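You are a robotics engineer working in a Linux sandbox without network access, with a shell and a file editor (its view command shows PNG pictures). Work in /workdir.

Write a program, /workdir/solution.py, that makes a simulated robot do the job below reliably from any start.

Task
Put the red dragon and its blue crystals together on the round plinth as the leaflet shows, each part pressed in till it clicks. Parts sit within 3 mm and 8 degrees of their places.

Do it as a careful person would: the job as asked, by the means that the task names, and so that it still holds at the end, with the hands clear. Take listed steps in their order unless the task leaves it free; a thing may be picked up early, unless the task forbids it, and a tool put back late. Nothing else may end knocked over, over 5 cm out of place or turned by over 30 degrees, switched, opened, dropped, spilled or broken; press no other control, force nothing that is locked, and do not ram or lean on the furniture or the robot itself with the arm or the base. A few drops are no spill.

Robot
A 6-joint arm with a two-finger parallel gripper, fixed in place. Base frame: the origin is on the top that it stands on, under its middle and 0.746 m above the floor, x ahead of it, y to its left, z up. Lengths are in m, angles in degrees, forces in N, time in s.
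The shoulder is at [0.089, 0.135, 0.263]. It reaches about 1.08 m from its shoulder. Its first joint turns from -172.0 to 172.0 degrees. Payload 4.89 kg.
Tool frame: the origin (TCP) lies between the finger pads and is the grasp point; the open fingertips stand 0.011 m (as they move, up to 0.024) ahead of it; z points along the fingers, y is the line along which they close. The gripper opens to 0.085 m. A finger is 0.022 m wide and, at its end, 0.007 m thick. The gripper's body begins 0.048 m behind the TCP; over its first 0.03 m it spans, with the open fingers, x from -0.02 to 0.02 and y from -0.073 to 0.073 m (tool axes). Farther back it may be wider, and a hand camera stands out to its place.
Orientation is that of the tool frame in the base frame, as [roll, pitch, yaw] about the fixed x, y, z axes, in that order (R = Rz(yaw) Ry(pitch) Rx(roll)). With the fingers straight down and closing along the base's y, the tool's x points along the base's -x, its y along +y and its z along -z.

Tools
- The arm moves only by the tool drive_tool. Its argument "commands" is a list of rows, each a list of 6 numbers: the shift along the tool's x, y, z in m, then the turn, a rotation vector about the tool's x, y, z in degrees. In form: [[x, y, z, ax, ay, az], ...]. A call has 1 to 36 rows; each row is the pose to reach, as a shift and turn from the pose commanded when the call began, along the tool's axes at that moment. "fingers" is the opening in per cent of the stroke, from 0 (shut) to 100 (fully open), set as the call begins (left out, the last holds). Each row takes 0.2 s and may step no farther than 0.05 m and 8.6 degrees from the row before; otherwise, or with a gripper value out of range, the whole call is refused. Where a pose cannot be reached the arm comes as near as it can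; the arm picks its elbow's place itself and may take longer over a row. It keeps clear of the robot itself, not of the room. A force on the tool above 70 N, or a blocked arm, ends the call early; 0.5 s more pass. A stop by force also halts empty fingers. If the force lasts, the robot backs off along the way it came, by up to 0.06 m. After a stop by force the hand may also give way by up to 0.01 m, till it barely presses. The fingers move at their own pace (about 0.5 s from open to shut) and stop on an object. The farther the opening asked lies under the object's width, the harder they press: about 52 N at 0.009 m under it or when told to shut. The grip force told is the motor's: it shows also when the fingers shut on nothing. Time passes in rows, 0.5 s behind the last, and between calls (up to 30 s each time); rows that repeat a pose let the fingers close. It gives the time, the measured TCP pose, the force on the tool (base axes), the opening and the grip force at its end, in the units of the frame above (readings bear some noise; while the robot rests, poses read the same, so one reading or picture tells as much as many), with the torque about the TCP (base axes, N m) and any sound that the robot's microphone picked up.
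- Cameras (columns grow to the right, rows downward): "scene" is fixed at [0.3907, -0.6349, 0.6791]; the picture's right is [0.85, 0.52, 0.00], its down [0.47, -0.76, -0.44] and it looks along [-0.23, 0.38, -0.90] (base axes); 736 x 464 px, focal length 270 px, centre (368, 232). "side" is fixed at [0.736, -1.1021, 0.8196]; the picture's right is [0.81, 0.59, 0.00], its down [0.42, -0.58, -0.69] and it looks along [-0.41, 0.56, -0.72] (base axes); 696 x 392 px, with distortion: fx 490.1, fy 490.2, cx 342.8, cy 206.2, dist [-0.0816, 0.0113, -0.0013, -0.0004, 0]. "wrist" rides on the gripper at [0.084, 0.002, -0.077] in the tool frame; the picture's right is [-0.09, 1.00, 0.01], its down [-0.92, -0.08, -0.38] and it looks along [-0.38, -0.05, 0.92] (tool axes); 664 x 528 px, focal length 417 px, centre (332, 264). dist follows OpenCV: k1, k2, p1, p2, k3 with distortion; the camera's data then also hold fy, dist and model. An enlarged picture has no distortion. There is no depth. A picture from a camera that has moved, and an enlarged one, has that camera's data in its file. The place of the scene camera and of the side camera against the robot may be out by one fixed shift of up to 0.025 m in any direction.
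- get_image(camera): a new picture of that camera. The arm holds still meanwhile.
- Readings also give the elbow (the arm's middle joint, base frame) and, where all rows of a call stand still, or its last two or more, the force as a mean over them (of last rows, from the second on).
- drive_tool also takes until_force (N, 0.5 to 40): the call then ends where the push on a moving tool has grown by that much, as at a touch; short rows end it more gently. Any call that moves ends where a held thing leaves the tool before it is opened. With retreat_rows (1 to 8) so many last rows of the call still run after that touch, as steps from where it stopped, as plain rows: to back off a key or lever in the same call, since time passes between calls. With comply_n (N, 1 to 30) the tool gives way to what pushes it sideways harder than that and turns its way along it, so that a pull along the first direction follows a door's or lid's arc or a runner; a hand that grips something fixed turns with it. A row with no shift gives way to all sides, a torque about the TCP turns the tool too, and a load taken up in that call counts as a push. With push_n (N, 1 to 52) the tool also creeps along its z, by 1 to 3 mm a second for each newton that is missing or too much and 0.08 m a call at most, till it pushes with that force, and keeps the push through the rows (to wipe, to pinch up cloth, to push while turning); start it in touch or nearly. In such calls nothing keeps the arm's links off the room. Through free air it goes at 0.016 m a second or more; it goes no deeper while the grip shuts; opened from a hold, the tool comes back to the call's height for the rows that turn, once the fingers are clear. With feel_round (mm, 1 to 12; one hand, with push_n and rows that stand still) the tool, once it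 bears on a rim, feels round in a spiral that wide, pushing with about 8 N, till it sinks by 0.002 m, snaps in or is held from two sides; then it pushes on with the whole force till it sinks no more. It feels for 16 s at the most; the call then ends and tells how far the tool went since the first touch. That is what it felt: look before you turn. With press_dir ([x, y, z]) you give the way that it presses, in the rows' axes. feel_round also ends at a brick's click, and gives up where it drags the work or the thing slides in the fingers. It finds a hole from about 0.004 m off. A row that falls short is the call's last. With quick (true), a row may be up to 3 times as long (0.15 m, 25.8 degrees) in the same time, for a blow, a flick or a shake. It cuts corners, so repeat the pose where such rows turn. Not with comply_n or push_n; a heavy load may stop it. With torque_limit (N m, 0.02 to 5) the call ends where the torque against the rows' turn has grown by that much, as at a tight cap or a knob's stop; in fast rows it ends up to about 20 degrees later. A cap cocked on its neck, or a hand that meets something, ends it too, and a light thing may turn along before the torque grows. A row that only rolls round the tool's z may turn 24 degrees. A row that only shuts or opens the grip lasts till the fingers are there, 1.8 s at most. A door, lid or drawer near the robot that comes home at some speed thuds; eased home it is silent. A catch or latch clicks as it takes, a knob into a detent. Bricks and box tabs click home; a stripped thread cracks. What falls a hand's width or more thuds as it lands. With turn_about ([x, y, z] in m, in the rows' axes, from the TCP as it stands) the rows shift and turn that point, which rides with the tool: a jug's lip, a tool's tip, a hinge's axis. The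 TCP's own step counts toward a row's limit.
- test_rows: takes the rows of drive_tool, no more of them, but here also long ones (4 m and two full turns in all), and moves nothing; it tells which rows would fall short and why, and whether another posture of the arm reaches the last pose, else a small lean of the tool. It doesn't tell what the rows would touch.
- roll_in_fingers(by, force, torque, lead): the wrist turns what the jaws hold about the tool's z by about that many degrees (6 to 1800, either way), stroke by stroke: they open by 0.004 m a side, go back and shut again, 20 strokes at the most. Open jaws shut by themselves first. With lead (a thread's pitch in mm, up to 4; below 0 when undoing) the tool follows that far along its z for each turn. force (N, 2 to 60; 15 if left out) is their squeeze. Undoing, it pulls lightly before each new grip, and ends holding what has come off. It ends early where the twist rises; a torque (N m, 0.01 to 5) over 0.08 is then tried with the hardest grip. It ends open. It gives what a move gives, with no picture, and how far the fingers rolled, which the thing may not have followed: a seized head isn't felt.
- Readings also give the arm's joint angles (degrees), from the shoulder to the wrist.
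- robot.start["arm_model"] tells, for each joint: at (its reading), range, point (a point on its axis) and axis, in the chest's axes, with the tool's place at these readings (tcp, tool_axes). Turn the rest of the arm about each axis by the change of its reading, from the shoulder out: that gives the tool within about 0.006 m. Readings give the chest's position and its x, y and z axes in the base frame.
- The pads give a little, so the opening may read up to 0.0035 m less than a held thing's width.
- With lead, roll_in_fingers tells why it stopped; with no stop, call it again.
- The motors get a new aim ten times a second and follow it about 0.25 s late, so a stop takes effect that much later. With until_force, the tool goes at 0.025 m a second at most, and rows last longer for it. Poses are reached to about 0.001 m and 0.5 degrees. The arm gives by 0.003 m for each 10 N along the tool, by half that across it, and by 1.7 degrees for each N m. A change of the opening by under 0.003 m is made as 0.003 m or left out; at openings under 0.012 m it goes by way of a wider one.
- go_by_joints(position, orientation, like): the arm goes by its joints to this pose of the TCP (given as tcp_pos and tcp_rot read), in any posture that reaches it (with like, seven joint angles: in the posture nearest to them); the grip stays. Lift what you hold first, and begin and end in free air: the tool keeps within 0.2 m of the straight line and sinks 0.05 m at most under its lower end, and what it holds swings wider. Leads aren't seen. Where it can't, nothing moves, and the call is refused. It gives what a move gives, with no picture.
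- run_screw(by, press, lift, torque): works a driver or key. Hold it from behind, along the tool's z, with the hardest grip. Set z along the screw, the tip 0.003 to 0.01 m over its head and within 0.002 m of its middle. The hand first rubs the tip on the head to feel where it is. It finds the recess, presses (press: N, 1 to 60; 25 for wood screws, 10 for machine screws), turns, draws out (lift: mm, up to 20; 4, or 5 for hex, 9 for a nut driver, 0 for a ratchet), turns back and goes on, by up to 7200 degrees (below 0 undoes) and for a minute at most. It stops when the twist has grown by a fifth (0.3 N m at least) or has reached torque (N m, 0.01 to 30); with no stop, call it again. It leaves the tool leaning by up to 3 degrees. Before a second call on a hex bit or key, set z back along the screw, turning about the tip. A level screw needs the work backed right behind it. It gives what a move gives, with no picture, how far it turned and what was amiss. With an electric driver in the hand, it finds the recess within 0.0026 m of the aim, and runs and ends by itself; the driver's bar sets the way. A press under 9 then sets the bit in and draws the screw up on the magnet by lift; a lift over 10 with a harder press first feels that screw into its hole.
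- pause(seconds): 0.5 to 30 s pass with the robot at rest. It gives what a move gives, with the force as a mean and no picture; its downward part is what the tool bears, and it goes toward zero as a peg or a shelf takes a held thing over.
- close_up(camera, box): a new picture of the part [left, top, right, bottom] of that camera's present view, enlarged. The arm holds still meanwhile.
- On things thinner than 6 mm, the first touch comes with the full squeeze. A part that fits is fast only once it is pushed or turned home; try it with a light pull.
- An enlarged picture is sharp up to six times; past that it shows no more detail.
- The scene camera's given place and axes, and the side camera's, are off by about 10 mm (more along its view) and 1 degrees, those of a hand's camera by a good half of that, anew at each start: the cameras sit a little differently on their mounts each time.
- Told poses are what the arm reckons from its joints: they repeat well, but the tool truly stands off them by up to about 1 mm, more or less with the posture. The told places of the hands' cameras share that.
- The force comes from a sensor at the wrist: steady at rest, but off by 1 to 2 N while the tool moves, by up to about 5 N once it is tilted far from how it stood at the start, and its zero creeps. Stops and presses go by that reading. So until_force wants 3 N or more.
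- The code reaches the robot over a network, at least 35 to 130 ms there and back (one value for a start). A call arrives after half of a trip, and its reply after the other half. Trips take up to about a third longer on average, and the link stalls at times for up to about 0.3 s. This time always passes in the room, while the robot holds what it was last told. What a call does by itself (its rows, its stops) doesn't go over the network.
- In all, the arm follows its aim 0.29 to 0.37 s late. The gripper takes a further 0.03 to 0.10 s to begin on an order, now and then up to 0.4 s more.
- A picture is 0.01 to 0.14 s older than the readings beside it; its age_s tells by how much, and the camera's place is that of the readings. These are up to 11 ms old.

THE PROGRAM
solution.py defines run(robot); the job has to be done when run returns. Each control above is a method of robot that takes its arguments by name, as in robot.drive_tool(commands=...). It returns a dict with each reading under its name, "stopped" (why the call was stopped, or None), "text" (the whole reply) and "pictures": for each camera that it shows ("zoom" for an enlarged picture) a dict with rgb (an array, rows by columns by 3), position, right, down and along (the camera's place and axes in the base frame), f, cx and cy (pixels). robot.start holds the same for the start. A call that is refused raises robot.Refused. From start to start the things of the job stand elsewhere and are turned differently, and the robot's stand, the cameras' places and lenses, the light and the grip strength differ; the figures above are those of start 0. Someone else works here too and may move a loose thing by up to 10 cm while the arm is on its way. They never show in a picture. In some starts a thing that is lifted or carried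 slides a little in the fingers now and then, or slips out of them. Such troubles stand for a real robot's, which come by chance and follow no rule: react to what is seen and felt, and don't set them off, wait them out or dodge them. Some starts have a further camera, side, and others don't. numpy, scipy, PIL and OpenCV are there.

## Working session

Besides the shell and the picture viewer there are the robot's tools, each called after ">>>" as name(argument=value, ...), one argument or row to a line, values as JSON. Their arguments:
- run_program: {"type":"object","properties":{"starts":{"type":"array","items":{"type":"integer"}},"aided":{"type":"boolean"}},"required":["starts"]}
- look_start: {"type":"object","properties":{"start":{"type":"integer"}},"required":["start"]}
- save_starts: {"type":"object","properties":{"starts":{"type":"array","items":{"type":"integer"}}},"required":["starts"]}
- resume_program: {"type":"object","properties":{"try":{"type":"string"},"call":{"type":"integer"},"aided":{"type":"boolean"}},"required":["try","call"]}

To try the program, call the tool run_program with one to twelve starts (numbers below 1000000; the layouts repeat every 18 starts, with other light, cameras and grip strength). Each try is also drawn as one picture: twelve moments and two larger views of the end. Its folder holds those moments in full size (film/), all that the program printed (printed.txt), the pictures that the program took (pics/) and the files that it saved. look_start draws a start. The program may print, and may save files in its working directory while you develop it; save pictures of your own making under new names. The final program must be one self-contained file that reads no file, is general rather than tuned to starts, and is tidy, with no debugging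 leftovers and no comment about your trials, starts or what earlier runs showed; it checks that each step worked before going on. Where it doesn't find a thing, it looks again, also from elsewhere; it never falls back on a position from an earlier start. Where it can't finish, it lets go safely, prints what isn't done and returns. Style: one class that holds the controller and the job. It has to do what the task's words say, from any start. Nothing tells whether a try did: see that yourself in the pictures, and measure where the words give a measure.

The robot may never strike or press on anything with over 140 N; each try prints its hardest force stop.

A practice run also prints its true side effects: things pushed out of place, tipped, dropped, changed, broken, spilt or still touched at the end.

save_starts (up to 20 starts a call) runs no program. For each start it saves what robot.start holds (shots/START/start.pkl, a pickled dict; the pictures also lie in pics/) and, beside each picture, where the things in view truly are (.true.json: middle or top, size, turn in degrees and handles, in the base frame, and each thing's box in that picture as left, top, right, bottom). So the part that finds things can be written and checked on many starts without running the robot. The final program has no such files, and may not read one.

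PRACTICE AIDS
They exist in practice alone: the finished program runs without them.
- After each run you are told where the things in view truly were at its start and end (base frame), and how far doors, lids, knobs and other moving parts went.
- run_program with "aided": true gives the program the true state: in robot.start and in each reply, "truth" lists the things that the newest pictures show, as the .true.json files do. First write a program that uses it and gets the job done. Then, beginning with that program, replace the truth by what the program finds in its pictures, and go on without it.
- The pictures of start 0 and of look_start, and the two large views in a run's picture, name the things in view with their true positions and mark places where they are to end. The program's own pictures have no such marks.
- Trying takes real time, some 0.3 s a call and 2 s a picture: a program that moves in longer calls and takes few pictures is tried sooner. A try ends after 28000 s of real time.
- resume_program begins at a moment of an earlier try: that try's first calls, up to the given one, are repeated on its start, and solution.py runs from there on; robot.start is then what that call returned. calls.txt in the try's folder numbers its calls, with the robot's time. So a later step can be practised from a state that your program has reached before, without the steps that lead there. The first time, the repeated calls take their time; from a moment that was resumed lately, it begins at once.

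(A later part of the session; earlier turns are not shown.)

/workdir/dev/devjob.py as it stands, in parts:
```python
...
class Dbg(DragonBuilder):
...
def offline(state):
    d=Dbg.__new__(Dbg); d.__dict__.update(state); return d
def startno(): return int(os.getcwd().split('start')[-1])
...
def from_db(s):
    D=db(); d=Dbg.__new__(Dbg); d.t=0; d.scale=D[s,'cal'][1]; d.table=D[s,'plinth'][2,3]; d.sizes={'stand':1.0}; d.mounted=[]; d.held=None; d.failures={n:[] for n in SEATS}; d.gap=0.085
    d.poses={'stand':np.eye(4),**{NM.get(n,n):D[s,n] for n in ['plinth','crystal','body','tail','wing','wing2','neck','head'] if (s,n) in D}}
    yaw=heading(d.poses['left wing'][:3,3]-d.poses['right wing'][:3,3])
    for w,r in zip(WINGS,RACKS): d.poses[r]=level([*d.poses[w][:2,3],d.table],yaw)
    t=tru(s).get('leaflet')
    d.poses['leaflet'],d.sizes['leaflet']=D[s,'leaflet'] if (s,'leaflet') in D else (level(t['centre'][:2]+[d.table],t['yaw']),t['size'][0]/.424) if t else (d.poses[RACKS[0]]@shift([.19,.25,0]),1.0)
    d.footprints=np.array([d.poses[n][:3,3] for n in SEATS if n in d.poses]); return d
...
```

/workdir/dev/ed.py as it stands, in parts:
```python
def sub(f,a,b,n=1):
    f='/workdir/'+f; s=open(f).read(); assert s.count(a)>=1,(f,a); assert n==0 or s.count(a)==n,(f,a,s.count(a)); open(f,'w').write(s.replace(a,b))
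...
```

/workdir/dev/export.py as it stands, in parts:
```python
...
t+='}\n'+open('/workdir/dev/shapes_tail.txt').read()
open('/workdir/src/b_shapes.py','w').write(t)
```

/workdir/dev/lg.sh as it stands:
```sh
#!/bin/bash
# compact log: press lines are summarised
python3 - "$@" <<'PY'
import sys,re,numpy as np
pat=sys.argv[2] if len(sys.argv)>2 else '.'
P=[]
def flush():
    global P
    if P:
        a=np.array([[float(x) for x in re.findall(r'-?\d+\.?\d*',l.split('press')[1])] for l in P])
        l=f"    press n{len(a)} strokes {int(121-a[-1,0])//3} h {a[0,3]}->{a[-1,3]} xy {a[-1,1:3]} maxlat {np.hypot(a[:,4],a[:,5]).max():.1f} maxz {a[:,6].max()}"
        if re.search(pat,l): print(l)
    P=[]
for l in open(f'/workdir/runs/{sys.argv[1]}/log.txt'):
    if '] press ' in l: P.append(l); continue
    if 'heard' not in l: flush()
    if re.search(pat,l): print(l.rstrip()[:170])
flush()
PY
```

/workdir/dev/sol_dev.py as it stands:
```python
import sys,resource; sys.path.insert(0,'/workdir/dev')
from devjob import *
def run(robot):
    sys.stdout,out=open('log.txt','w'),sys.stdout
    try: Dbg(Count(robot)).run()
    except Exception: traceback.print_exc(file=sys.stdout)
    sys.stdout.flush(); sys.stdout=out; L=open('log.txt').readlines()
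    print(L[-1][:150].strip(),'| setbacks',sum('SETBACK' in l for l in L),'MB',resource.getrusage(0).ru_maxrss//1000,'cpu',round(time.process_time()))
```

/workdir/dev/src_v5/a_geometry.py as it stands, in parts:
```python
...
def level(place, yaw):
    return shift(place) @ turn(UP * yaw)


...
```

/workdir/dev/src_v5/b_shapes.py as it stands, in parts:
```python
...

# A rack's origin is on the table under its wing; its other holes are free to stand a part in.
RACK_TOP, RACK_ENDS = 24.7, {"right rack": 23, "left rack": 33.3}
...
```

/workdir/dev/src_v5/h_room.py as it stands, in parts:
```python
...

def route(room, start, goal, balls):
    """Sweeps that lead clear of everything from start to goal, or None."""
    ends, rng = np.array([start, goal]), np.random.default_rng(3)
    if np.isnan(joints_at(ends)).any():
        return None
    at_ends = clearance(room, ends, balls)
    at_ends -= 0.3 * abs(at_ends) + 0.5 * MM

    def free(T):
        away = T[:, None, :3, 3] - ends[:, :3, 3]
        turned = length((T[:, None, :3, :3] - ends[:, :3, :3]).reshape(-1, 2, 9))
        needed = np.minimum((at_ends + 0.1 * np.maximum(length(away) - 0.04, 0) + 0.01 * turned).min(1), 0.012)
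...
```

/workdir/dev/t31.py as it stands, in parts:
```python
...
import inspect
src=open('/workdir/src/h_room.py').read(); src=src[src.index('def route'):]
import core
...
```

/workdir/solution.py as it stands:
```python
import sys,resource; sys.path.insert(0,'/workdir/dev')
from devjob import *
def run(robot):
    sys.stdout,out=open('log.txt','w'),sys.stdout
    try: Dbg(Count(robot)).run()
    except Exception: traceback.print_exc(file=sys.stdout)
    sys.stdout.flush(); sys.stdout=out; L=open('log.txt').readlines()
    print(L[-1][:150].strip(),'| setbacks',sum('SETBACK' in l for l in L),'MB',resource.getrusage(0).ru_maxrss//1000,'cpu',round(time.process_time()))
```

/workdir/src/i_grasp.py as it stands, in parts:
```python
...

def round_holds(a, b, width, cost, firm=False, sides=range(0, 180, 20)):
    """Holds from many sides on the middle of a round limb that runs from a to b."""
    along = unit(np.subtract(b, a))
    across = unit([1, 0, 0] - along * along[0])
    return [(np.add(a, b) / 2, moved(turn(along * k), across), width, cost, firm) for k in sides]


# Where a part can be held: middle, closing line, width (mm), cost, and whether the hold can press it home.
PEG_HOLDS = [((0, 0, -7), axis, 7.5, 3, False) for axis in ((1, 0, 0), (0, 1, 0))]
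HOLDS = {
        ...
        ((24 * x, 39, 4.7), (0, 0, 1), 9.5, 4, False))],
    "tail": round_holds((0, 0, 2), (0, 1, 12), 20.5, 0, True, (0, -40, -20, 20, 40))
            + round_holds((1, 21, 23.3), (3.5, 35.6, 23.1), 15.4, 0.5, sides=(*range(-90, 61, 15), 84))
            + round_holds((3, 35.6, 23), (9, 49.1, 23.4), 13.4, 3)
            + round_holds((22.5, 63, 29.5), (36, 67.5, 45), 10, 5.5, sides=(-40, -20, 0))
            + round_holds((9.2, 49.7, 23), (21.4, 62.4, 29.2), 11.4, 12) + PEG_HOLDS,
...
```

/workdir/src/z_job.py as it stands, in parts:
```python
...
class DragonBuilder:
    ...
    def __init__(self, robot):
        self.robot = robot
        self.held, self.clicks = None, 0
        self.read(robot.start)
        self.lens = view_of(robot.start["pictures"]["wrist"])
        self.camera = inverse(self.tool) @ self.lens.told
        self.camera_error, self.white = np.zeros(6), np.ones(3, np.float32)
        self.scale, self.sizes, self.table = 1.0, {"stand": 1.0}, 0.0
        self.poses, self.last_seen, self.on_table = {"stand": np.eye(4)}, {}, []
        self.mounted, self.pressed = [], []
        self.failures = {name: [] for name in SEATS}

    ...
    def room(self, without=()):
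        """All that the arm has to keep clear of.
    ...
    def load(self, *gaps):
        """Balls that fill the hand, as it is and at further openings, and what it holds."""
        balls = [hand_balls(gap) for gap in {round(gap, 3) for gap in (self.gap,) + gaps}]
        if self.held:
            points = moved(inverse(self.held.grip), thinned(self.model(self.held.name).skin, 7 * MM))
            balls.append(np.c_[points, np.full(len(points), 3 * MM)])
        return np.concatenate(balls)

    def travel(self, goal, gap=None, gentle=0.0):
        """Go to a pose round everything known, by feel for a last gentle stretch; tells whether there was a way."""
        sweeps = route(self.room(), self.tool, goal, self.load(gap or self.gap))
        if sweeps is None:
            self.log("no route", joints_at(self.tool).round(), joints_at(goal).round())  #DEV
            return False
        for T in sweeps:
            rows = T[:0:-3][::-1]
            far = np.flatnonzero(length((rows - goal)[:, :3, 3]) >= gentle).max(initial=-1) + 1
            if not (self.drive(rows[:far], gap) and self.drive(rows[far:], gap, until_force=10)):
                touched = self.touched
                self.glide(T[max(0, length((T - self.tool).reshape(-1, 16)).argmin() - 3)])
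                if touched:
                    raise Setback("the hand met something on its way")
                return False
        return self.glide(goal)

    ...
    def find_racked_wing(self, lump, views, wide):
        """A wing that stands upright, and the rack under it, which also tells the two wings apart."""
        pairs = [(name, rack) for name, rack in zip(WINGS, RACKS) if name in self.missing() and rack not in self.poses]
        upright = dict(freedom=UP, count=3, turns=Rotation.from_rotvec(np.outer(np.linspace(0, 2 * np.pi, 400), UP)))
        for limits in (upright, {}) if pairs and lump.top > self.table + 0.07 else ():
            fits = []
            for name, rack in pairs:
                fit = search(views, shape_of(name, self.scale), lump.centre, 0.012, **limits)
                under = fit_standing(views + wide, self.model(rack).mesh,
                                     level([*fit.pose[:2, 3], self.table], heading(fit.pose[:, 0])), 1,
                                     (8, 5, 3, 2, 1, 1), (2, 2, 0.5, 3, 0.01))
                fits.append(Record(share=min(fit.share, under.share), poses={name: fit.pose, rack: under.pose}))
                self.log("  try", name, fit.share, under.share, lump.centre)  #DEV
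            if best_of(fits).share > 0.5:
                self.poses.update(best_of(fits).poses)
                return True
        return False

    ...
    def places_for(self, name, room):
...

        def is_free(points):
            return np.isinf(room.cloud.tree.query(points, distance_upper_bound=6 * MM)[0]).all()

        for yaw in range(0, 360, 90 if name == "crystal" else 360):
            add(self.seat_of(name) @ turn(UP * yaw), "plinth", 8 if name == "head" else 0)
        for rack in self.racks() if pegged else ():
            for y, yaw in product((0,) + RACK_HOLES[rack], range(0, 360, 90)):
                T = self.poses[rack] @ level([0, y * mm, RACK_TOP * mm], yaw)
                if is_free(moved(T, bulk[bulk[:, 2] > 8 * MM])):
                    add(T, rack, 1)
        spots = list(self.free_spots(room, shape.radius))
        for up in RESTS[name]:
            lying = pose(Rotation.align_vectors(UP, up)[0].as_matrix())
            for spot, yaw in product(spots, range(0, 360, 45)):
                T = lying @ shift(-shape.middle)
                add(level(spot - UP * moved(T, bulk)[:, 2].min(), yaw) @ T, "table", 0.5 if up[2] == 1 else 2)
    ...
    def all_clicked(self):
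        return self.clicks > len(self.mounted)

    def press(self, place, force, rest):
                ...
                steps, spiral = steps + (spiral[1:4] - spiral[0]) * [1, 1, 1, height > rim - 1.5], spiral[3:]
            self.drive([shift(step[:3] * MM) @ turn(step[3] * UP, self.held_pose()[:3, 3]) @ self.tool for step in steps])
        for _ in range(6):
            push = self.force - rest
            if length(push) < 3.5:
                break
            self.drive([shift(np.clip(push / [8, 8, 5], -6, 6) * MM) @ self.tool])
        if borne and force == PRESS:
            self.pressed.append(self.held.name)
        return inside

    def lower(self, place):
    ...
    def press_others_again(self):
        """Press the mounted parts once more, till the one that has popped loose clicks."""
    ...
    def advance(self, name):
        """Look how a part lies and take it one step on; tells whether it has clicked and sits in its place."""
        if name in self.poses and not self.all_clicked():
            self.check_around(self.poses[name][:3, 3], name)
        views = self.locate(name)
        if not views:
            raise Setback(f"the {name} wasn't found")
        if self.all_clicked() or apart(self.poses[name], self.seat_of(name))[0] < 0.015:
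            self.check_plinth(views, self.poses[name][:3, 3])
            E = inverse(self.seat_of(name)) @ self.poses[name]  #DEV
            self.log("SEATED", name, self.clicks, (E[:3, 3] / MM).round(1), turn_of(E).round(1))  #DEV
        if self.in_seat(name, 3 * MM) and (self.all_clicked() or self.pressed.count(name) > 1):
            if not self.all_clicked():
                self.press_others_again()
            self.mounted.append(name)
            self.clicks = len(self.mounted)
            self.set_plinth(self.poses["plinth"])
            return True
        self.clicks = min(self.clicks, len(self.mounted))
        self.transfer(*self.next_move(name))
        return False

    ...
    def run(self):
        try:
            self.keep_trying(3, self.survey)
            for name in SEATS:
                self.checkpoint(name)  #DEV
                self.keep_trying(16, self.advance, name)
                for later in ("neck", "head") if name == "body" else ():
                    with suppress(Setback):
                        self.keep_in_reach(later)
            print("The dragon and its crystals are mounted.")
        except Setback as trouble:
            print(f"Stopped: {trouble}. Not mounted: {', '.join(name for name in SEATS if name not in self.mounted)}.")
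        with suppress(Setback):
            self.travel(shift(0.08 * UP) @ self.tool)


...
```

```bash
cd /workdir/dev && python3 st.py neck 36 | cut -c1-120; python3 st.py head 37 | cut -c1-120;  python3 st.py wing 37 | grep -v "hold  0" | cut -c1-120
```

```text
neck 036_14  hold  0 d13.0 a 0 tilt 15 g+0.9 t0 >pl15 t0 s0h0 snap s0h-0
neck 036_16  hold  0 d13.0 a 0 tilt 0  g+0.9 t0 >pl0 t0 s0h1 snap s0h-0
neck 036_17  hold  0 d13.0 a 0 tilt 0  g+1.1 t1 >pl2 t0 s0h-0 snap s0h-1
neck 036_9   hold  0 d13.0 a 0 tilt 0  g+0.9 t0 >pl0 t0 s0h1 snap s0h0
neck 037_55  hold  0 d13.0 a 0 tilt 15 g+0.8 t0 >pl15 t0 s0h0 snap s0h-1
neck 037_56  hold  0 d13.0 a 0 tilt 15 g+0.5 t0 >pl15 t0 s1h0 snap s1h-0
neck 037_57  hold  0 d13.0 a 0 tilt 15 g+0.6 t0 >pl15 t0 s0h1 snap s0h-0
neck 037_58  hold  0 d13.0 a 0 tilt 30 g+0.8 t0 >pl30 t0 s0h0 snap s0h-0
neck 037_62  hold  0 d13.0 a 0 tilt 30 g+0.6 t0 >pl30 t0 s0h1 snap s0h0
neck 037_64  hold  0 d13.0 a 0 tilt 1  g+0.9 t1 >pl1 t0 s0h-0 snap s0h-1
neck 037_65  hold  0 d13.0 a 0 tilt 0  g+0.9 t1 >pl1 t0 s1h1 snap s1h-0
neck 037_67  hold  0 d13.0 a 0 tilt 0  g+0.9 t0 >pl0 t0 s4h0 snap s4h-0
neck 037_68  hold  0 d13.0 a 0 tilt 15 g+0.5 t2 >pl17 t0 s0h1 snap s0h0
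neck 037_69  hold  0 d13.0 a 0 tilt 15 g+0.6 t0 >pl15 t0 s0h1 snap s0h-0
neck 041_77  hold  0 d13.0 a 0 tilt 0  g+0.8 t1 >pl1 t3 s8h1 snap s8h0
neck 041_78  hold  0 d 7.0 a 4 tilt 1  g+1.1 t0 >ta2 t0 s0h0
neck 041_79  hold  0 d13.0 a 0 tilt 0  g+0.8 t0 >pl1 t0 s0h1 snap s0h0
neck 041_81  hold  0 d13.0 a 0 tilt 1  g+0.8 t0 >pl0 t0 s0h1 snap s0h0
neck 041_84  hold  0 d13.0 a 0 tilt 0  g+0.5 t0 >pl0 t0 s6h1 snap s6h0
neck 041_85  hold  0 d13.0 a 0 tilt 1  g+0.9 t0 >pl1 t0 s1h1 snap s1h0
neck 041_87  hold  0 d13.0 a 0 tilt 15 g+0.6 t0 >pl15 t0 s2h0 snap s2h-0
neck 041_88  hold  0 d13.0 a 0 tilt 0  g+0.9 t0 >pl1 t0 s2h1 snap s2h0
neck 041_89  hold  0 d13.0 a 0 tilt 15 g+0.9 t1 >pl15 t0 s0h1 snap s0h-0
neck 036_16  hold  1 d 2.0 a 8 tilt 47 g-2.9 t1 >ri44 t0 s9h0
neck 036_17  hold  1 d 5.0 a 6 tilt 65 g-3.3 t1 >ri30 t0 s4h1
neck 036_9   hold  1 d 2.0 a 8 tilt 35 g-3.5 t1 >le60 t0 s1h2
neck 037_55  hold  1 d 2.0 a 0 tilt 20 g-1.8 t3 >le74 t5 t2 >le67 t0 s8h2 t1
neck 037_57  hold  1 d 5.0 a 6 tilt 50 g-3.0 t2 >le47 t2 s8h1 t0
neck 037_58  hold  1 d 3.0 a 4 tilt 35 g-1.3 t4 >le59 t0 s0h2 t1
neck 037_68  hold  1 d 5.0 a 6 tilt 51 g-3.5 t0 >ri45 t0 s0h1 t0
neck 037_69  hold  1 d 2.0 a 8 tilt 7  g-3.7 t0 >le90 t0 s0h1 t0
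neck 041_77  hold  1 d 2.0 a 8 tilt 33 g-3.2 t1 >le60 t0 s2h0 t0
neck 041_81  hold  1 d 3.0 a 4 tilt 35 g-3.4 t1 >le59 t0 s10h3 t0
neck 041_85  hold  1 d 4.4 a 0 tilt 21 g+0.6 t10 >ta20 t0 s0h-0
neck 041_87  hold  1 d 2.0 a 8 tilt 7  g-3.8 t0 >le90 t0 s1h1 t0
neck 041_88  hold  1 d 2.0 a 8 tilt 47 g-3.4 t0 >ri45 t0 s0h-0 t0
neck 041_89  hold  1 d 5.0 a 6 tilt 65 g-3.2 t0 >ri30 t0 s9h0 t0
neck 036_14  hold  2 d 5.0 a 6 tilt 50 g+0.0 t0 >ri30 t1 s0h1
neck 041_72  hold  2 d 7.0 a 4 tilt 62 g+0.8 t0 >pl45 t0 s0h1 snap s0h-0
neck 041_78  hold  2 d 7.0 a 4 tilt 62 g+0.8 t0 >pl45 t0 s0h1 snap s0h-0
neck 036_14  hold  3 d 2.0 a 8 tilt 10 g+0.6 t4 >ta6 t0 s0h-0
neck 036_14  hold  3 d 2.9 a 6 tilt 20 FORCE g-19.1 !t get hold of the neck
neck 037_55  hold  3 d 3.0 a 4 tilt 19 g-18.3 !t get hold of the neck
neck 037_56  hold  3 d 5.0 a 6 tilt 34 g+1.7 t0 >le61 t0 s3h1 t0
neck 037_62  hold  3 d 5.0 a 6 tilt 64 g+1.0 t4 >ri33 t0 s40h10 t1 >ri31 t0 s40h9 t0 >ri31 t0 s40h9 t3 >le34 t0 s40h10 t
neck 037_64  hold  3 d 5.0 a 6 tilt 34 g+1.7 t0 >le62 t0 s1h1 t0
neck 037_65  hold  3 d 5.0 a 6 tilt 34 g+2.0 t3 >le62 t0 s2h0 t0
neck 037_67  hold  3 d 5.0 a 6 tilt 35 g+1.3 t0 >ta34 t0 s0h0
neck 037_67  hold  3 d 5.0 a 6 tilt 49 g+1.3 t1 >ri47 t1 s0h1 t0
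neck 041_84  hold  3 d 5.0 a 6 tilt 64 g+0.9 t4 >ri33 t0 s2h0 t0
neck 041_85  hold  3 d 5.0 a 6 tilt 35 g+1.6 t2 >ri61 t1 s0h2 t0
neck 041_85  hold  3 d 5.0 a 6 tilt 35 g+1.6 t2 >ta34 t0 s0h0
neck 037_68  hold  4 d 5.0 a 6 tilt 55 g-0.1 t0 >ta40 t0 s0h1
neck 041_79  hold 10 d 5.5 a 0 tilt 16 g+1.7 t1 >ri76 t0 s0h1 t0
head 037_55  hold  0 d 9.0 a 0 tilt 14 g-0.3 t0 >pl15 t3 s0h4 snap s0h-0
head 037_56  hold  0 d 9.0 a 0 tilt 1  g-0.4 t0 >pl1 t5 t0 >pl5 t0 s9h4 snap s9h-0
head 037_57  hold  0 d 9.0 a 0 tilt 1  g-0.5 t1 >pl1 t0 s31h4 snap s31h-0
head 037_58  hold  0 d 9.0 a 0 tilt 1  g-0.7 t0 >pl1 t3 s5h4 snap s5h-0
head 037_64  hold  0 d 9.0 a 0 tilt 1  g-0.8 t0 >pl1 t0 s0h4 snap s0h-0
head 037_65  hold  0 d 9.0 a 0 tilt 1  g-0.2 t0 >pl0 t0 s24h4 snap s24h0
head 037_67  hold  0 d 9.0 a 0 tilt 1  g-1.1 t0 >pl0 t0 s2h3 snap s2h-0
head 037_68  hold  0 d 9.0 a 0 tilt 1  g-0.3 t7 >pl7 t0 s1h4 snap s1h0
head 037_69  hold  0 d 9.0 a 0 tilt 14 g-0.8 t1 >pl15 t0 s0h3 snap s0h-0
head 041_72  hold  0 d 9.0 a 0 tilt 1  g-0.9 t0 >pl1 t0 s5h4 snap s5h0
head 041_77  hold  0 d 9.0 a 0 tilt 1  g-1.0 t0 >pl1 t0 s0h4 snap s0h0
head 041_78  hold  0 d 9.0 a 0 tilt 0  g-0.2 t0 >pl0 t0 s11h2 snap s11h-1
head 041_79  hold  0 d 9.0 a 0 tilt 1  g-1.0 t1 >pl2 t0 s7h4 snap s7h0
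head 041_81  hold  0 d 9.0 a 0 tilt 1  g-1.2 t1 >pl1 t0 s2h4 snap s2h-0
head 041_84  hold  0 d 9.0 a 0 tilt 1  g-0.4 t0 >pl0 t0 s0h3 snap s0h0
head 041_85  hold  0 d 9.0 a 0 tilt 1  g-1.0 t0 >pl1 t4 t1 >pl6 t0 s0h4 snap s0h0
head 041_87  hold  0 d 9.0 a 0 tilt 1  g-0.4 t1 >pl1 t0 s0h3 snap s0h-1
head 041_88  hold  0 d 9.0 a 0 tilt 1  g-0.8 t0 >pl0 t0 s0h4 snap s0h1
head 041_89  hold  0 d 9.0 a 0 tilt 0  g-1.1 t0 >pl0 t0 s0h3 snap s0h-0
head 037_62  hold  7 d 2.0 a 8 tilt 43 g-14.2 !t get hold of the head
head 041_72  hold 14 d 9.0 a 0 tilt 54 g+2.0 t5 >ri27 t1 s14h2 t1
head 041_85  hold 14 d 9.0 a 0 tilt 54 g+1.8 t5 >ri30 t3 s0h1 t0
head 037_57  hold 15 d 7.0 a 4 tilt 44 g+1.8 t5 >ri39 t0 s0h1 t0
head 037_58  hold 16 d 9.0 a 0 tilt 56 g+0.7 t11 >le48 t0 s3h1 t0
head 037_64  hold 16 d 7.0 a 4 tilt 24 g+1.0 t2 >ri52 t2 s0h1 t0
head 037_65  hold 16 d 9.0 a 0 tilt 31 g+0.9 t5 >le49 t0 s4h1 t0
head 037_69  hold 16 d 9.0 a 0 tilt 43 g+1.3 t6 >le47 t0 s0h1 t0
head 041_78  hold 16 d 7.0 a 4 tilt 48 g+1.4 t6 >le49 t0 s0h1 t0
head 041_84  hold 16 d 9.0 a 0 tilt 32 g+1.3 t5 >ri49 t0 s0h2 t0
head 041_87  hold 16 d 6.8 a 0 tilt 44 g+1.2 t3 >ri46 t0 s5h2 t0
head 041_88  hold 16 d 9.0 a 0 tilt 43 g+1.0 t6 >le49 t1 s4h2 t0
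head 041_89  hold 16 d 6.8 a 0 tilt 24 g+1.1 t7 >ri51 t1 s4h1 t0
head 037_56  hold 17 d 9.0 a 0 tilt 31 g+1.7 t6 >le57 t5 t0 >le54 t0 s11h1 t0
head 037_68  hold 17 d 9.0 a 0 tilt 31 g+1.5 t7 >le56 t0 s0h0 t1
head 041_72  hold 17 d 9.0 a 0 tilt 30 g+1.6 t8 !ped out of the fingers
head 041_79  hold 17 d 7.0 a 4 tilt 39 g+1.3 t17 >le53 t1 s1h1 t0
head 037_55  hold 18 d 9.0 a 0 tilt 39 g+2.1 t5 >le72 t0 s11h2 t1
head 037_67  hold 18 d 9.0 a 0 tilt 37 g+1.9 t10 >ta35 t0 s0h0
head 037_67  hold 18 d 9.0 a 0 tilt 37 g+2.3 t8 >le67 t1 s0h1 t0
head 041_77  hold 18 d 9.0 a 0 tilt 54 g+2.1 t6 >le64 t0 s3h0 t0
head 041_81  hold 18 d 9.0 a 0 tilt 37 g+2.3 t6 >le66 t1 s2h0 t1
head 041_85  hold 18 d 9.0 a 0 tilt 37 g+2.4 t9 >ta36 t0 s0h-0
head 041_85  hold 18 d 9.0 a 0 tilt 51 g+1.8 t11 !ped out of the fingers
right 041_77  hold  2 d 2.0 a 8 tilt 17 g+0.3 t0 >ta12 t1 s0h-0
left  037_68  hold  3 d 2.0 a 8 tilt 45 g-0.2 t0 >ta11 t0 s0h0
right 041_77  hold  3 d 5.0 a 6 tilt 22 g+0.0 t2 >ta8 t0 s0h0
left  037_57  hold  7 d 2.0 a 8 tilt 42 g-1.1 t0 >le46 t0 s2h-0 t1
left  037_68  hold  8 d 7.0 a 4 tilt 47 g-0.2 t1 >le75 t0 s0h-1 t1
left  037_62  hold 11 d13.0 a 0 tilt 23 g+0.3 t2 >ri30 t3 s3h2 t1
right 041_77  hold 11 d 7.0 a 4 tilt 42 g+2.6 t11 >pl42 t2 s0h1 t0
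```

```bash
cd /workdir/dev && cat > e1.py <<'EOF'
from ed import *
sub('src/h_room.py','def route(room, start, goal, balls):','def route(room, start, goal, balls, rng):')
sub('src/h_room.py','    ends, rng = np.array([start, goal]), np.random.default_rng(3)\n','    ends = np.array([start, goal])\n')
sub('src/z_job.py','''        sweeps = route(self.room(), self.tool, goal, self.load(gap or self.gap))
        if sweeps is None:
''','''        trip = self.room(), self.tool, goal, self.load(gap or self.gap), self.rng
        sweeps = route(*trip) or route(*trip) or route(*trip)
        if sweeps is None:
''')
sub('src/z_job.py','        self.robot = robot\n','        self.robot, self.rng = robot, np.random.default_rng(3)\n')
sub('src/z_job.py','''Rotation.from_rotvec(
                np.random.default_rng(5).normal(size=(300, 3)) * 0.25)''','Rotation.from_rotvec(self.rng.normal(size=(300, 3)) * 0.25)')
sub('src/i_grasp.py','''round_holds((0, 0, 2), (0, 1, 12), 20.5, 0, True, (0, -40, -20, 20, 40))''','''[((0, 0.5, 7), (1, 0, 0), 20.5, 0, True)] + round_holds((0, 0, 2), (0, 1, 12), 20.5, 1, (-40, -20, 20, 40))''')
sub('src/i_grasp.py','cost, firm=False, sides=','cost, sides=')
sub('src/i_grasp.py','width, cost, firm) for k in sides]','width, cost, False) for k in sides]')
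sub('src/i_grasp.py','sides=(*range','(*range')
sub('src/i_grasp.py','10, 5.5, sides=(-40','10, 6.5, (-40')
sub('src/i_grasp.py','axis, 7.5, 3, False)','axis, 7.5, 5, False)')
sub('src/z_job.py','level([0, y * mm, RACK_TOP * mm], yaw)','level([0, y * mm, RACK_TOP * mm], yaw - PEG_TURNS.get(name, 0))')
sub('src/b_shapes.py','''# A rack's origin''','''PEG_TURNS = {"tail": -3}

# A rack's origin''')
sub('src/b_shapes.py','}\n\nPEG_TURNS','}\nPEG_TURNS')
sub('src/z_job.py','''            self.pressed.append(self.held.name)
        return inside
''','''            self.pressed.append(self.held.name)
        return self.all_clicked() or not place.depth or inside and height > -4
''')
sub('src/z_job.py','''            if not self.all_clicked():
                self.press_others_again()
''','''            if not self.all_clicked():
                self.press_others_again()
            if not self.all_clicked():
                print(f"The {name} sits in its place, but no click was heard.")
''')
sub('src/z_job.py','print("The dragon and its crystals are mounted.")','print("The dragon and its crystals are in their places.")')
sub('dev/devjob.py',"d=Dbg.__new__(Dbg); d.__dict__.update(state); return d","d=Dbg.__new__(Dbg); d.rng=np.random.default_rng(3); d.__dict__.update(state); return d")
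sub('dev/devjob.py',"d=Dbg.__new__(Dbg); d.t=0;","d=Dbg.__new__(Dbg); d.rng=np.random.default_rng(3); d.t=0;")
EOF
python3 e1.py && grep -n "round_holds" ../src/i_grasp.py && cat f2.sh && grep -n "route\|__init__\|__new__" fake.py; time ./f2.sh 0 1 2 3 4 5 6 7 8 9 10 11 12 13 14 15 16 17; cat /tmp/a.txt /tmp/b.txt | cut -c1-220 | tail -40
```

```text
8:def round_holds(a, b, width, cost, sides=range(0, 180, 20)):
19:               + round_holds((0, 0, 37), (0, 0, 45), 10.5, 3) + [((0, 0, 25), (0, 0, 1), 50, 5, False)],
23:    "tail": [((0, 0.5, 7), (1, 0, 0), 20.5, 0, True)] + round_holds((0, 0, 2), (0, 1, 12), 20.5, 1, (-40, -20, 20, 40))
24:            + round_holds((1, 21, 23.3), (3.5, 35.6, 23.1), 15.4, 0.5, (*range(-90, 61, 15), 84))
25:            + round_holds((3, 35.6, 23), (9, 49.1, 23.4), 13.4, 3)
26:            + round_holds((22.5, 63, 29.5), (36, 67.5, 45), 10, 6.5, (-40, -20, 0))
27:            + round_holds((9.2, 49.7, 23), (21.4, 62.4, 29.2), 11.4, 12) + PEG_HOLDS,
31:            + round_holds((0, -3, 18), (0, -6, 28), 21, 4) + PEG_HOLDS,
33:            + round_holds((0, -22, 16), (0, -40, 14.2), 14, 2) + PEG_HOLDS
34:            + [hold for x in BOTH for hold in round_holds((8.5 * x, 8, 25), (10.4 * x, 16, 32.7), 5.2, 4)],
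39:    HOLDS[wing] += round_holds((2.8 * x, 0.7, 28), (6.4 * x, 0.8, 48), 13, 2)
#!/bin/bash
# two processes over the given seeds
a=(); b=(); i=0; h=$(( ($#+1)/2 )); for s in "$@"; do if (( i<h )); then a+=($s); else b+=($s); fi; i=$((i+1)); done
cd /workdir/dev; timeout ${TMO:-560} python3 fake.py "${a[@]}" > /tmp/a.txt 2>&1 & timeout ${TMO:-560} python3 fake.py "${b[@]}" > /tmp/b.txt 2>&1; wait
4:    r=np.random.default_rng(seed); d=Fake.__new__(Fake); d.scale=[0.9,0.96,1.03][seed//10%3]; d.table=r.uniform(-.01,0.002); d.sizes={'stand':1.0,'leaflet':1.0}
74:    print(seed,d.story,'| noroute',sum(l[0]=='no route' for l in d.lines),'setb',sum(l[0]=='SETBACK' for l in d.lines),f'{time.time()-t0:.0f}s',flush=True); return d
0  |cr h3T h1P |bo h1(5)T h0P |ta h27R h0P |ri h0P |le h0P |ne h0P |he h17R h0P | noroute 0 setb 0 34s
1  |cr h1(2)P |bo h1(3)T h0P |ta h39(2)T h27P h0p |ri h0P |le h0P |ne h3(3)R h0P |he h18R h0P | noroute 0 setb 0 46s
2  |cr h8(3)T h1P |bo h1(4)T h0P |ta h5(4)T h26P h0p |ri h0P |le h0P |ne h3R h0P |he h17R h0P | noroute 0 setb 0 71s
3  |cr h8(2)T h1P |bo h2T h1(4)T h0P |ta h34(3)T h26P h0p |ri h0P |le h0P |ne h3R h0P |he h15R h0P | noroute 0 setb 0 65s
4  |cr lh0R h3T h1P |bo h1(3)T h0P |ta h27P h0p |ri h0P |le h0P |ne h1(3)R h0P |he h16R h0P | noroute 0 setb 0 37s
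5  |cr h1(5)P |bo h1(3)T h0P |ta h26R h0(5)P |ri h0P |le h0P |ne h10R h0P |he h18R h0P | noroute 0 setb 0 39s
6  |cr h3P |bo h2T h1(5)P h0p |ta h8P h0p |ri h0P |le h0P |ne h0T h0P |he h15R h0P | noroute 0 setb 0 43s
7  |cr h3P |bo h2T h1(4)P h0p |ta h7R h10P h0p |ri h0P |le h0P |ne h10R h0P |he h17R h0P | noroute 0 setb 0 48s
8  |cr h2T h3T h1P |bo h1(3)T h0P |ta hh16T h16(5)P h0p |ri h0P |le h11R h0P |ne h3(5)R h0P |he h15R h0P | noroute 0 setb 0 52s
9  |cr h1(2)P |bo h1(3)T h0P |ta h39(5)T h26P h0p |ri h0P |le h0P |ne h1(3)R h0P |he h18R h0P | noroute 0 setb 0 57s
10  |cr h0T h1(3)P |bo h2T h1(4)P h0p |ta h16(5)P h0p |ri h0P |le h0P |ne h3(5)R h0P |he h16R h0P | noroute 0 setb 0 56s
11  |cr h3(3)P |bo h2T h1(4)T h0P |ta h38(5)T h39(2)T h16(5)P h0p |ri h0P |le h0P |ne h3R h0P |he h16R h0P | noroute 0 setb 0 47s
12  |cr h0T h1(3)P |bo h2T h1T h0P |ta h39(3)T h26P h0p |ri h0P |le h0P |ne h3R h0P |he h16R h0P | noroute 0 setb 0 47s
13  |cr h10(2)T h1P |bo h2T h1(5)T h0P |ta h5(4)T h27P h0p |ri h0P |le h0P |ne h3T h1(4)R h0P |he h18R h0P | noroute 2 setb 0 70s
14  |cr h3T h1P |bo h2T h1(4)P h0p |ta h32(5)R h0P |ri h0P |le h0P |ne h3T h1(5)R h0P |he h17R h0P | noroute 0 setb 0 56s
15  |cr h1T h3P |bo h2T h1(5)T h0P |ta h16P h0p |ri h0P |le h0(5)P |ne h1(2)R h0P |he h16R h0P | noroute 0 setb 0 43s
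16  |cr h3(3)P |bo h2T h1(4)P h0p |ta h16(3)P h0p |ri h0P |le h0P |ne h1(2)R h0P |he h16R h0P | noroute 0 setb 0 36s
17  |cr h10(2)P h3p |bo h2T h1(4)P h0p |ta h26P h0p |ri h0P |le h0P |ne h1(5)R h0P |he h16R h0P | noroute 0 setb 0 39s
real	7m41.680s
user	14m51.139s
sys	0m9.313s
```

```bash
cd /workdir && dev/lg.sh 041_start81 | grep -A16 "checkpoint tail"; dev/lg.sh 041_start84 | grep -A16 "checkpoint tail"
```

```text
[312s p49] === checkpoint tail call 212
[329s p50] plinth check 0.76 doubted []
[336s p52] locate tail 0.86 [0. 0.176] up [ 0.76 -0.09 -0.64]
[336s p52] plan tail 27.26 ['table', 'plinth', 'plinth'] () False
[349s p52] grasp 39 z [-0.97 0. -0.26] tilt 55.0
[349s p53] pregrasp 0.88 [ 0.4 -0.2 -0.1]
[354s p53] gripped 0.0 7.67 [-3.1 -1.8 -2.1]
[356s p53] SETBACK the fingers didn't get hold of the tail
[360s p53] TRUE dragon tail [ 0.371 -0.533 0.008] -> [ 0.377 -0.515 0.017] 121.0 84
[360s p54] plinth check 0.82 doubted []
[367s p56] locate tail 0.84 [ 0.019 46.142] up [ 0.96 -0.26 0.09]
[367s p56] plan tail 13.19 ['plinth', 'plinth'] () False
[380s p56] grasp 28 z [-0.41 0.61 -0.68] tilt 53.0
[380s p57] pregrasp 0.85 [ 0.2 -0.1 -0.1]
[384s p57] gripped 9.5 10.22 [-3.7 0.4 -2.3]
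[386s p58] in hand 0.81 [ 7.7 2.7 -7.8] [7.5 1.7 7.3] gap 9.5
[396s p58] carried to plinth 5.44 up [0. 0. 1.] tilt 40.0
[411s p61] === checkpoint tail call 288
[426s p64] locate tail 0.86 [0.001 0.181] up [ 0.77 -0.09 -0.64]
[426s p64] plan tail 26.93 ['table', 'plinth', 'plinth'] () False
[435s p64] grasp 39 z [-1. 0. 0.] tilt 40.0
[435s p65] pregrasp 0.62 [ 0.2 -0.4 -0.2]
[439s p65] gripped 0.0 7.46 [ 0.7 -0.4 -1.1]
[442s p65] SETBACK the fingers didn't get hold of the tail
[445s p65] TRUE dragon tail [ 0.419 -0.7 0.011] -> [ 0.439 -0.696 0.02 ] 52.0 84
[452s p68] locate tail 0.83 [ 0.02 45.739] up [ 0.96 -0.26 0.09]
[452s p68] plan tail 14.79 ['plinth', 'plinth'] () False
[460s p68] grasp 16 z [-0.99 0.03 -0.1 ] tilt 14.0
[460s p69] pregrasp 0.85 [-0. 0.1 -0.2]
[464s p69] gripped 17.3 15.32 [ 0.4 -0.5 -0.2]
[467s p70] in hand 0.89 [-0.9 -4.8 4.8] [-9.8 -3. -4. ] gap 17.3
[473s p70] carried to table 16.59 up [ 0.96 -0.26 0.1 ] tilt 17.0
[475s p71] in hand 0.89 [ 0. -0.2 0.4] [ 0.3 -0.3 -0.1] gap 17.3
    press n5 strokes 0 h -0.0->-0.0 xy [ 0.3 -0.2] maxlat 3.1 maxz 0.8
```

```bash
cd /workdir && cp dev/sol_dev.py solution.py && rm -rf dev/src_v6 && cp -r src dev/src_v6 && du -sh runs && df -h /workdir | tail -1
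```

```text
19G	runs
/dev/vda        252G   20G   62G  25% /
```

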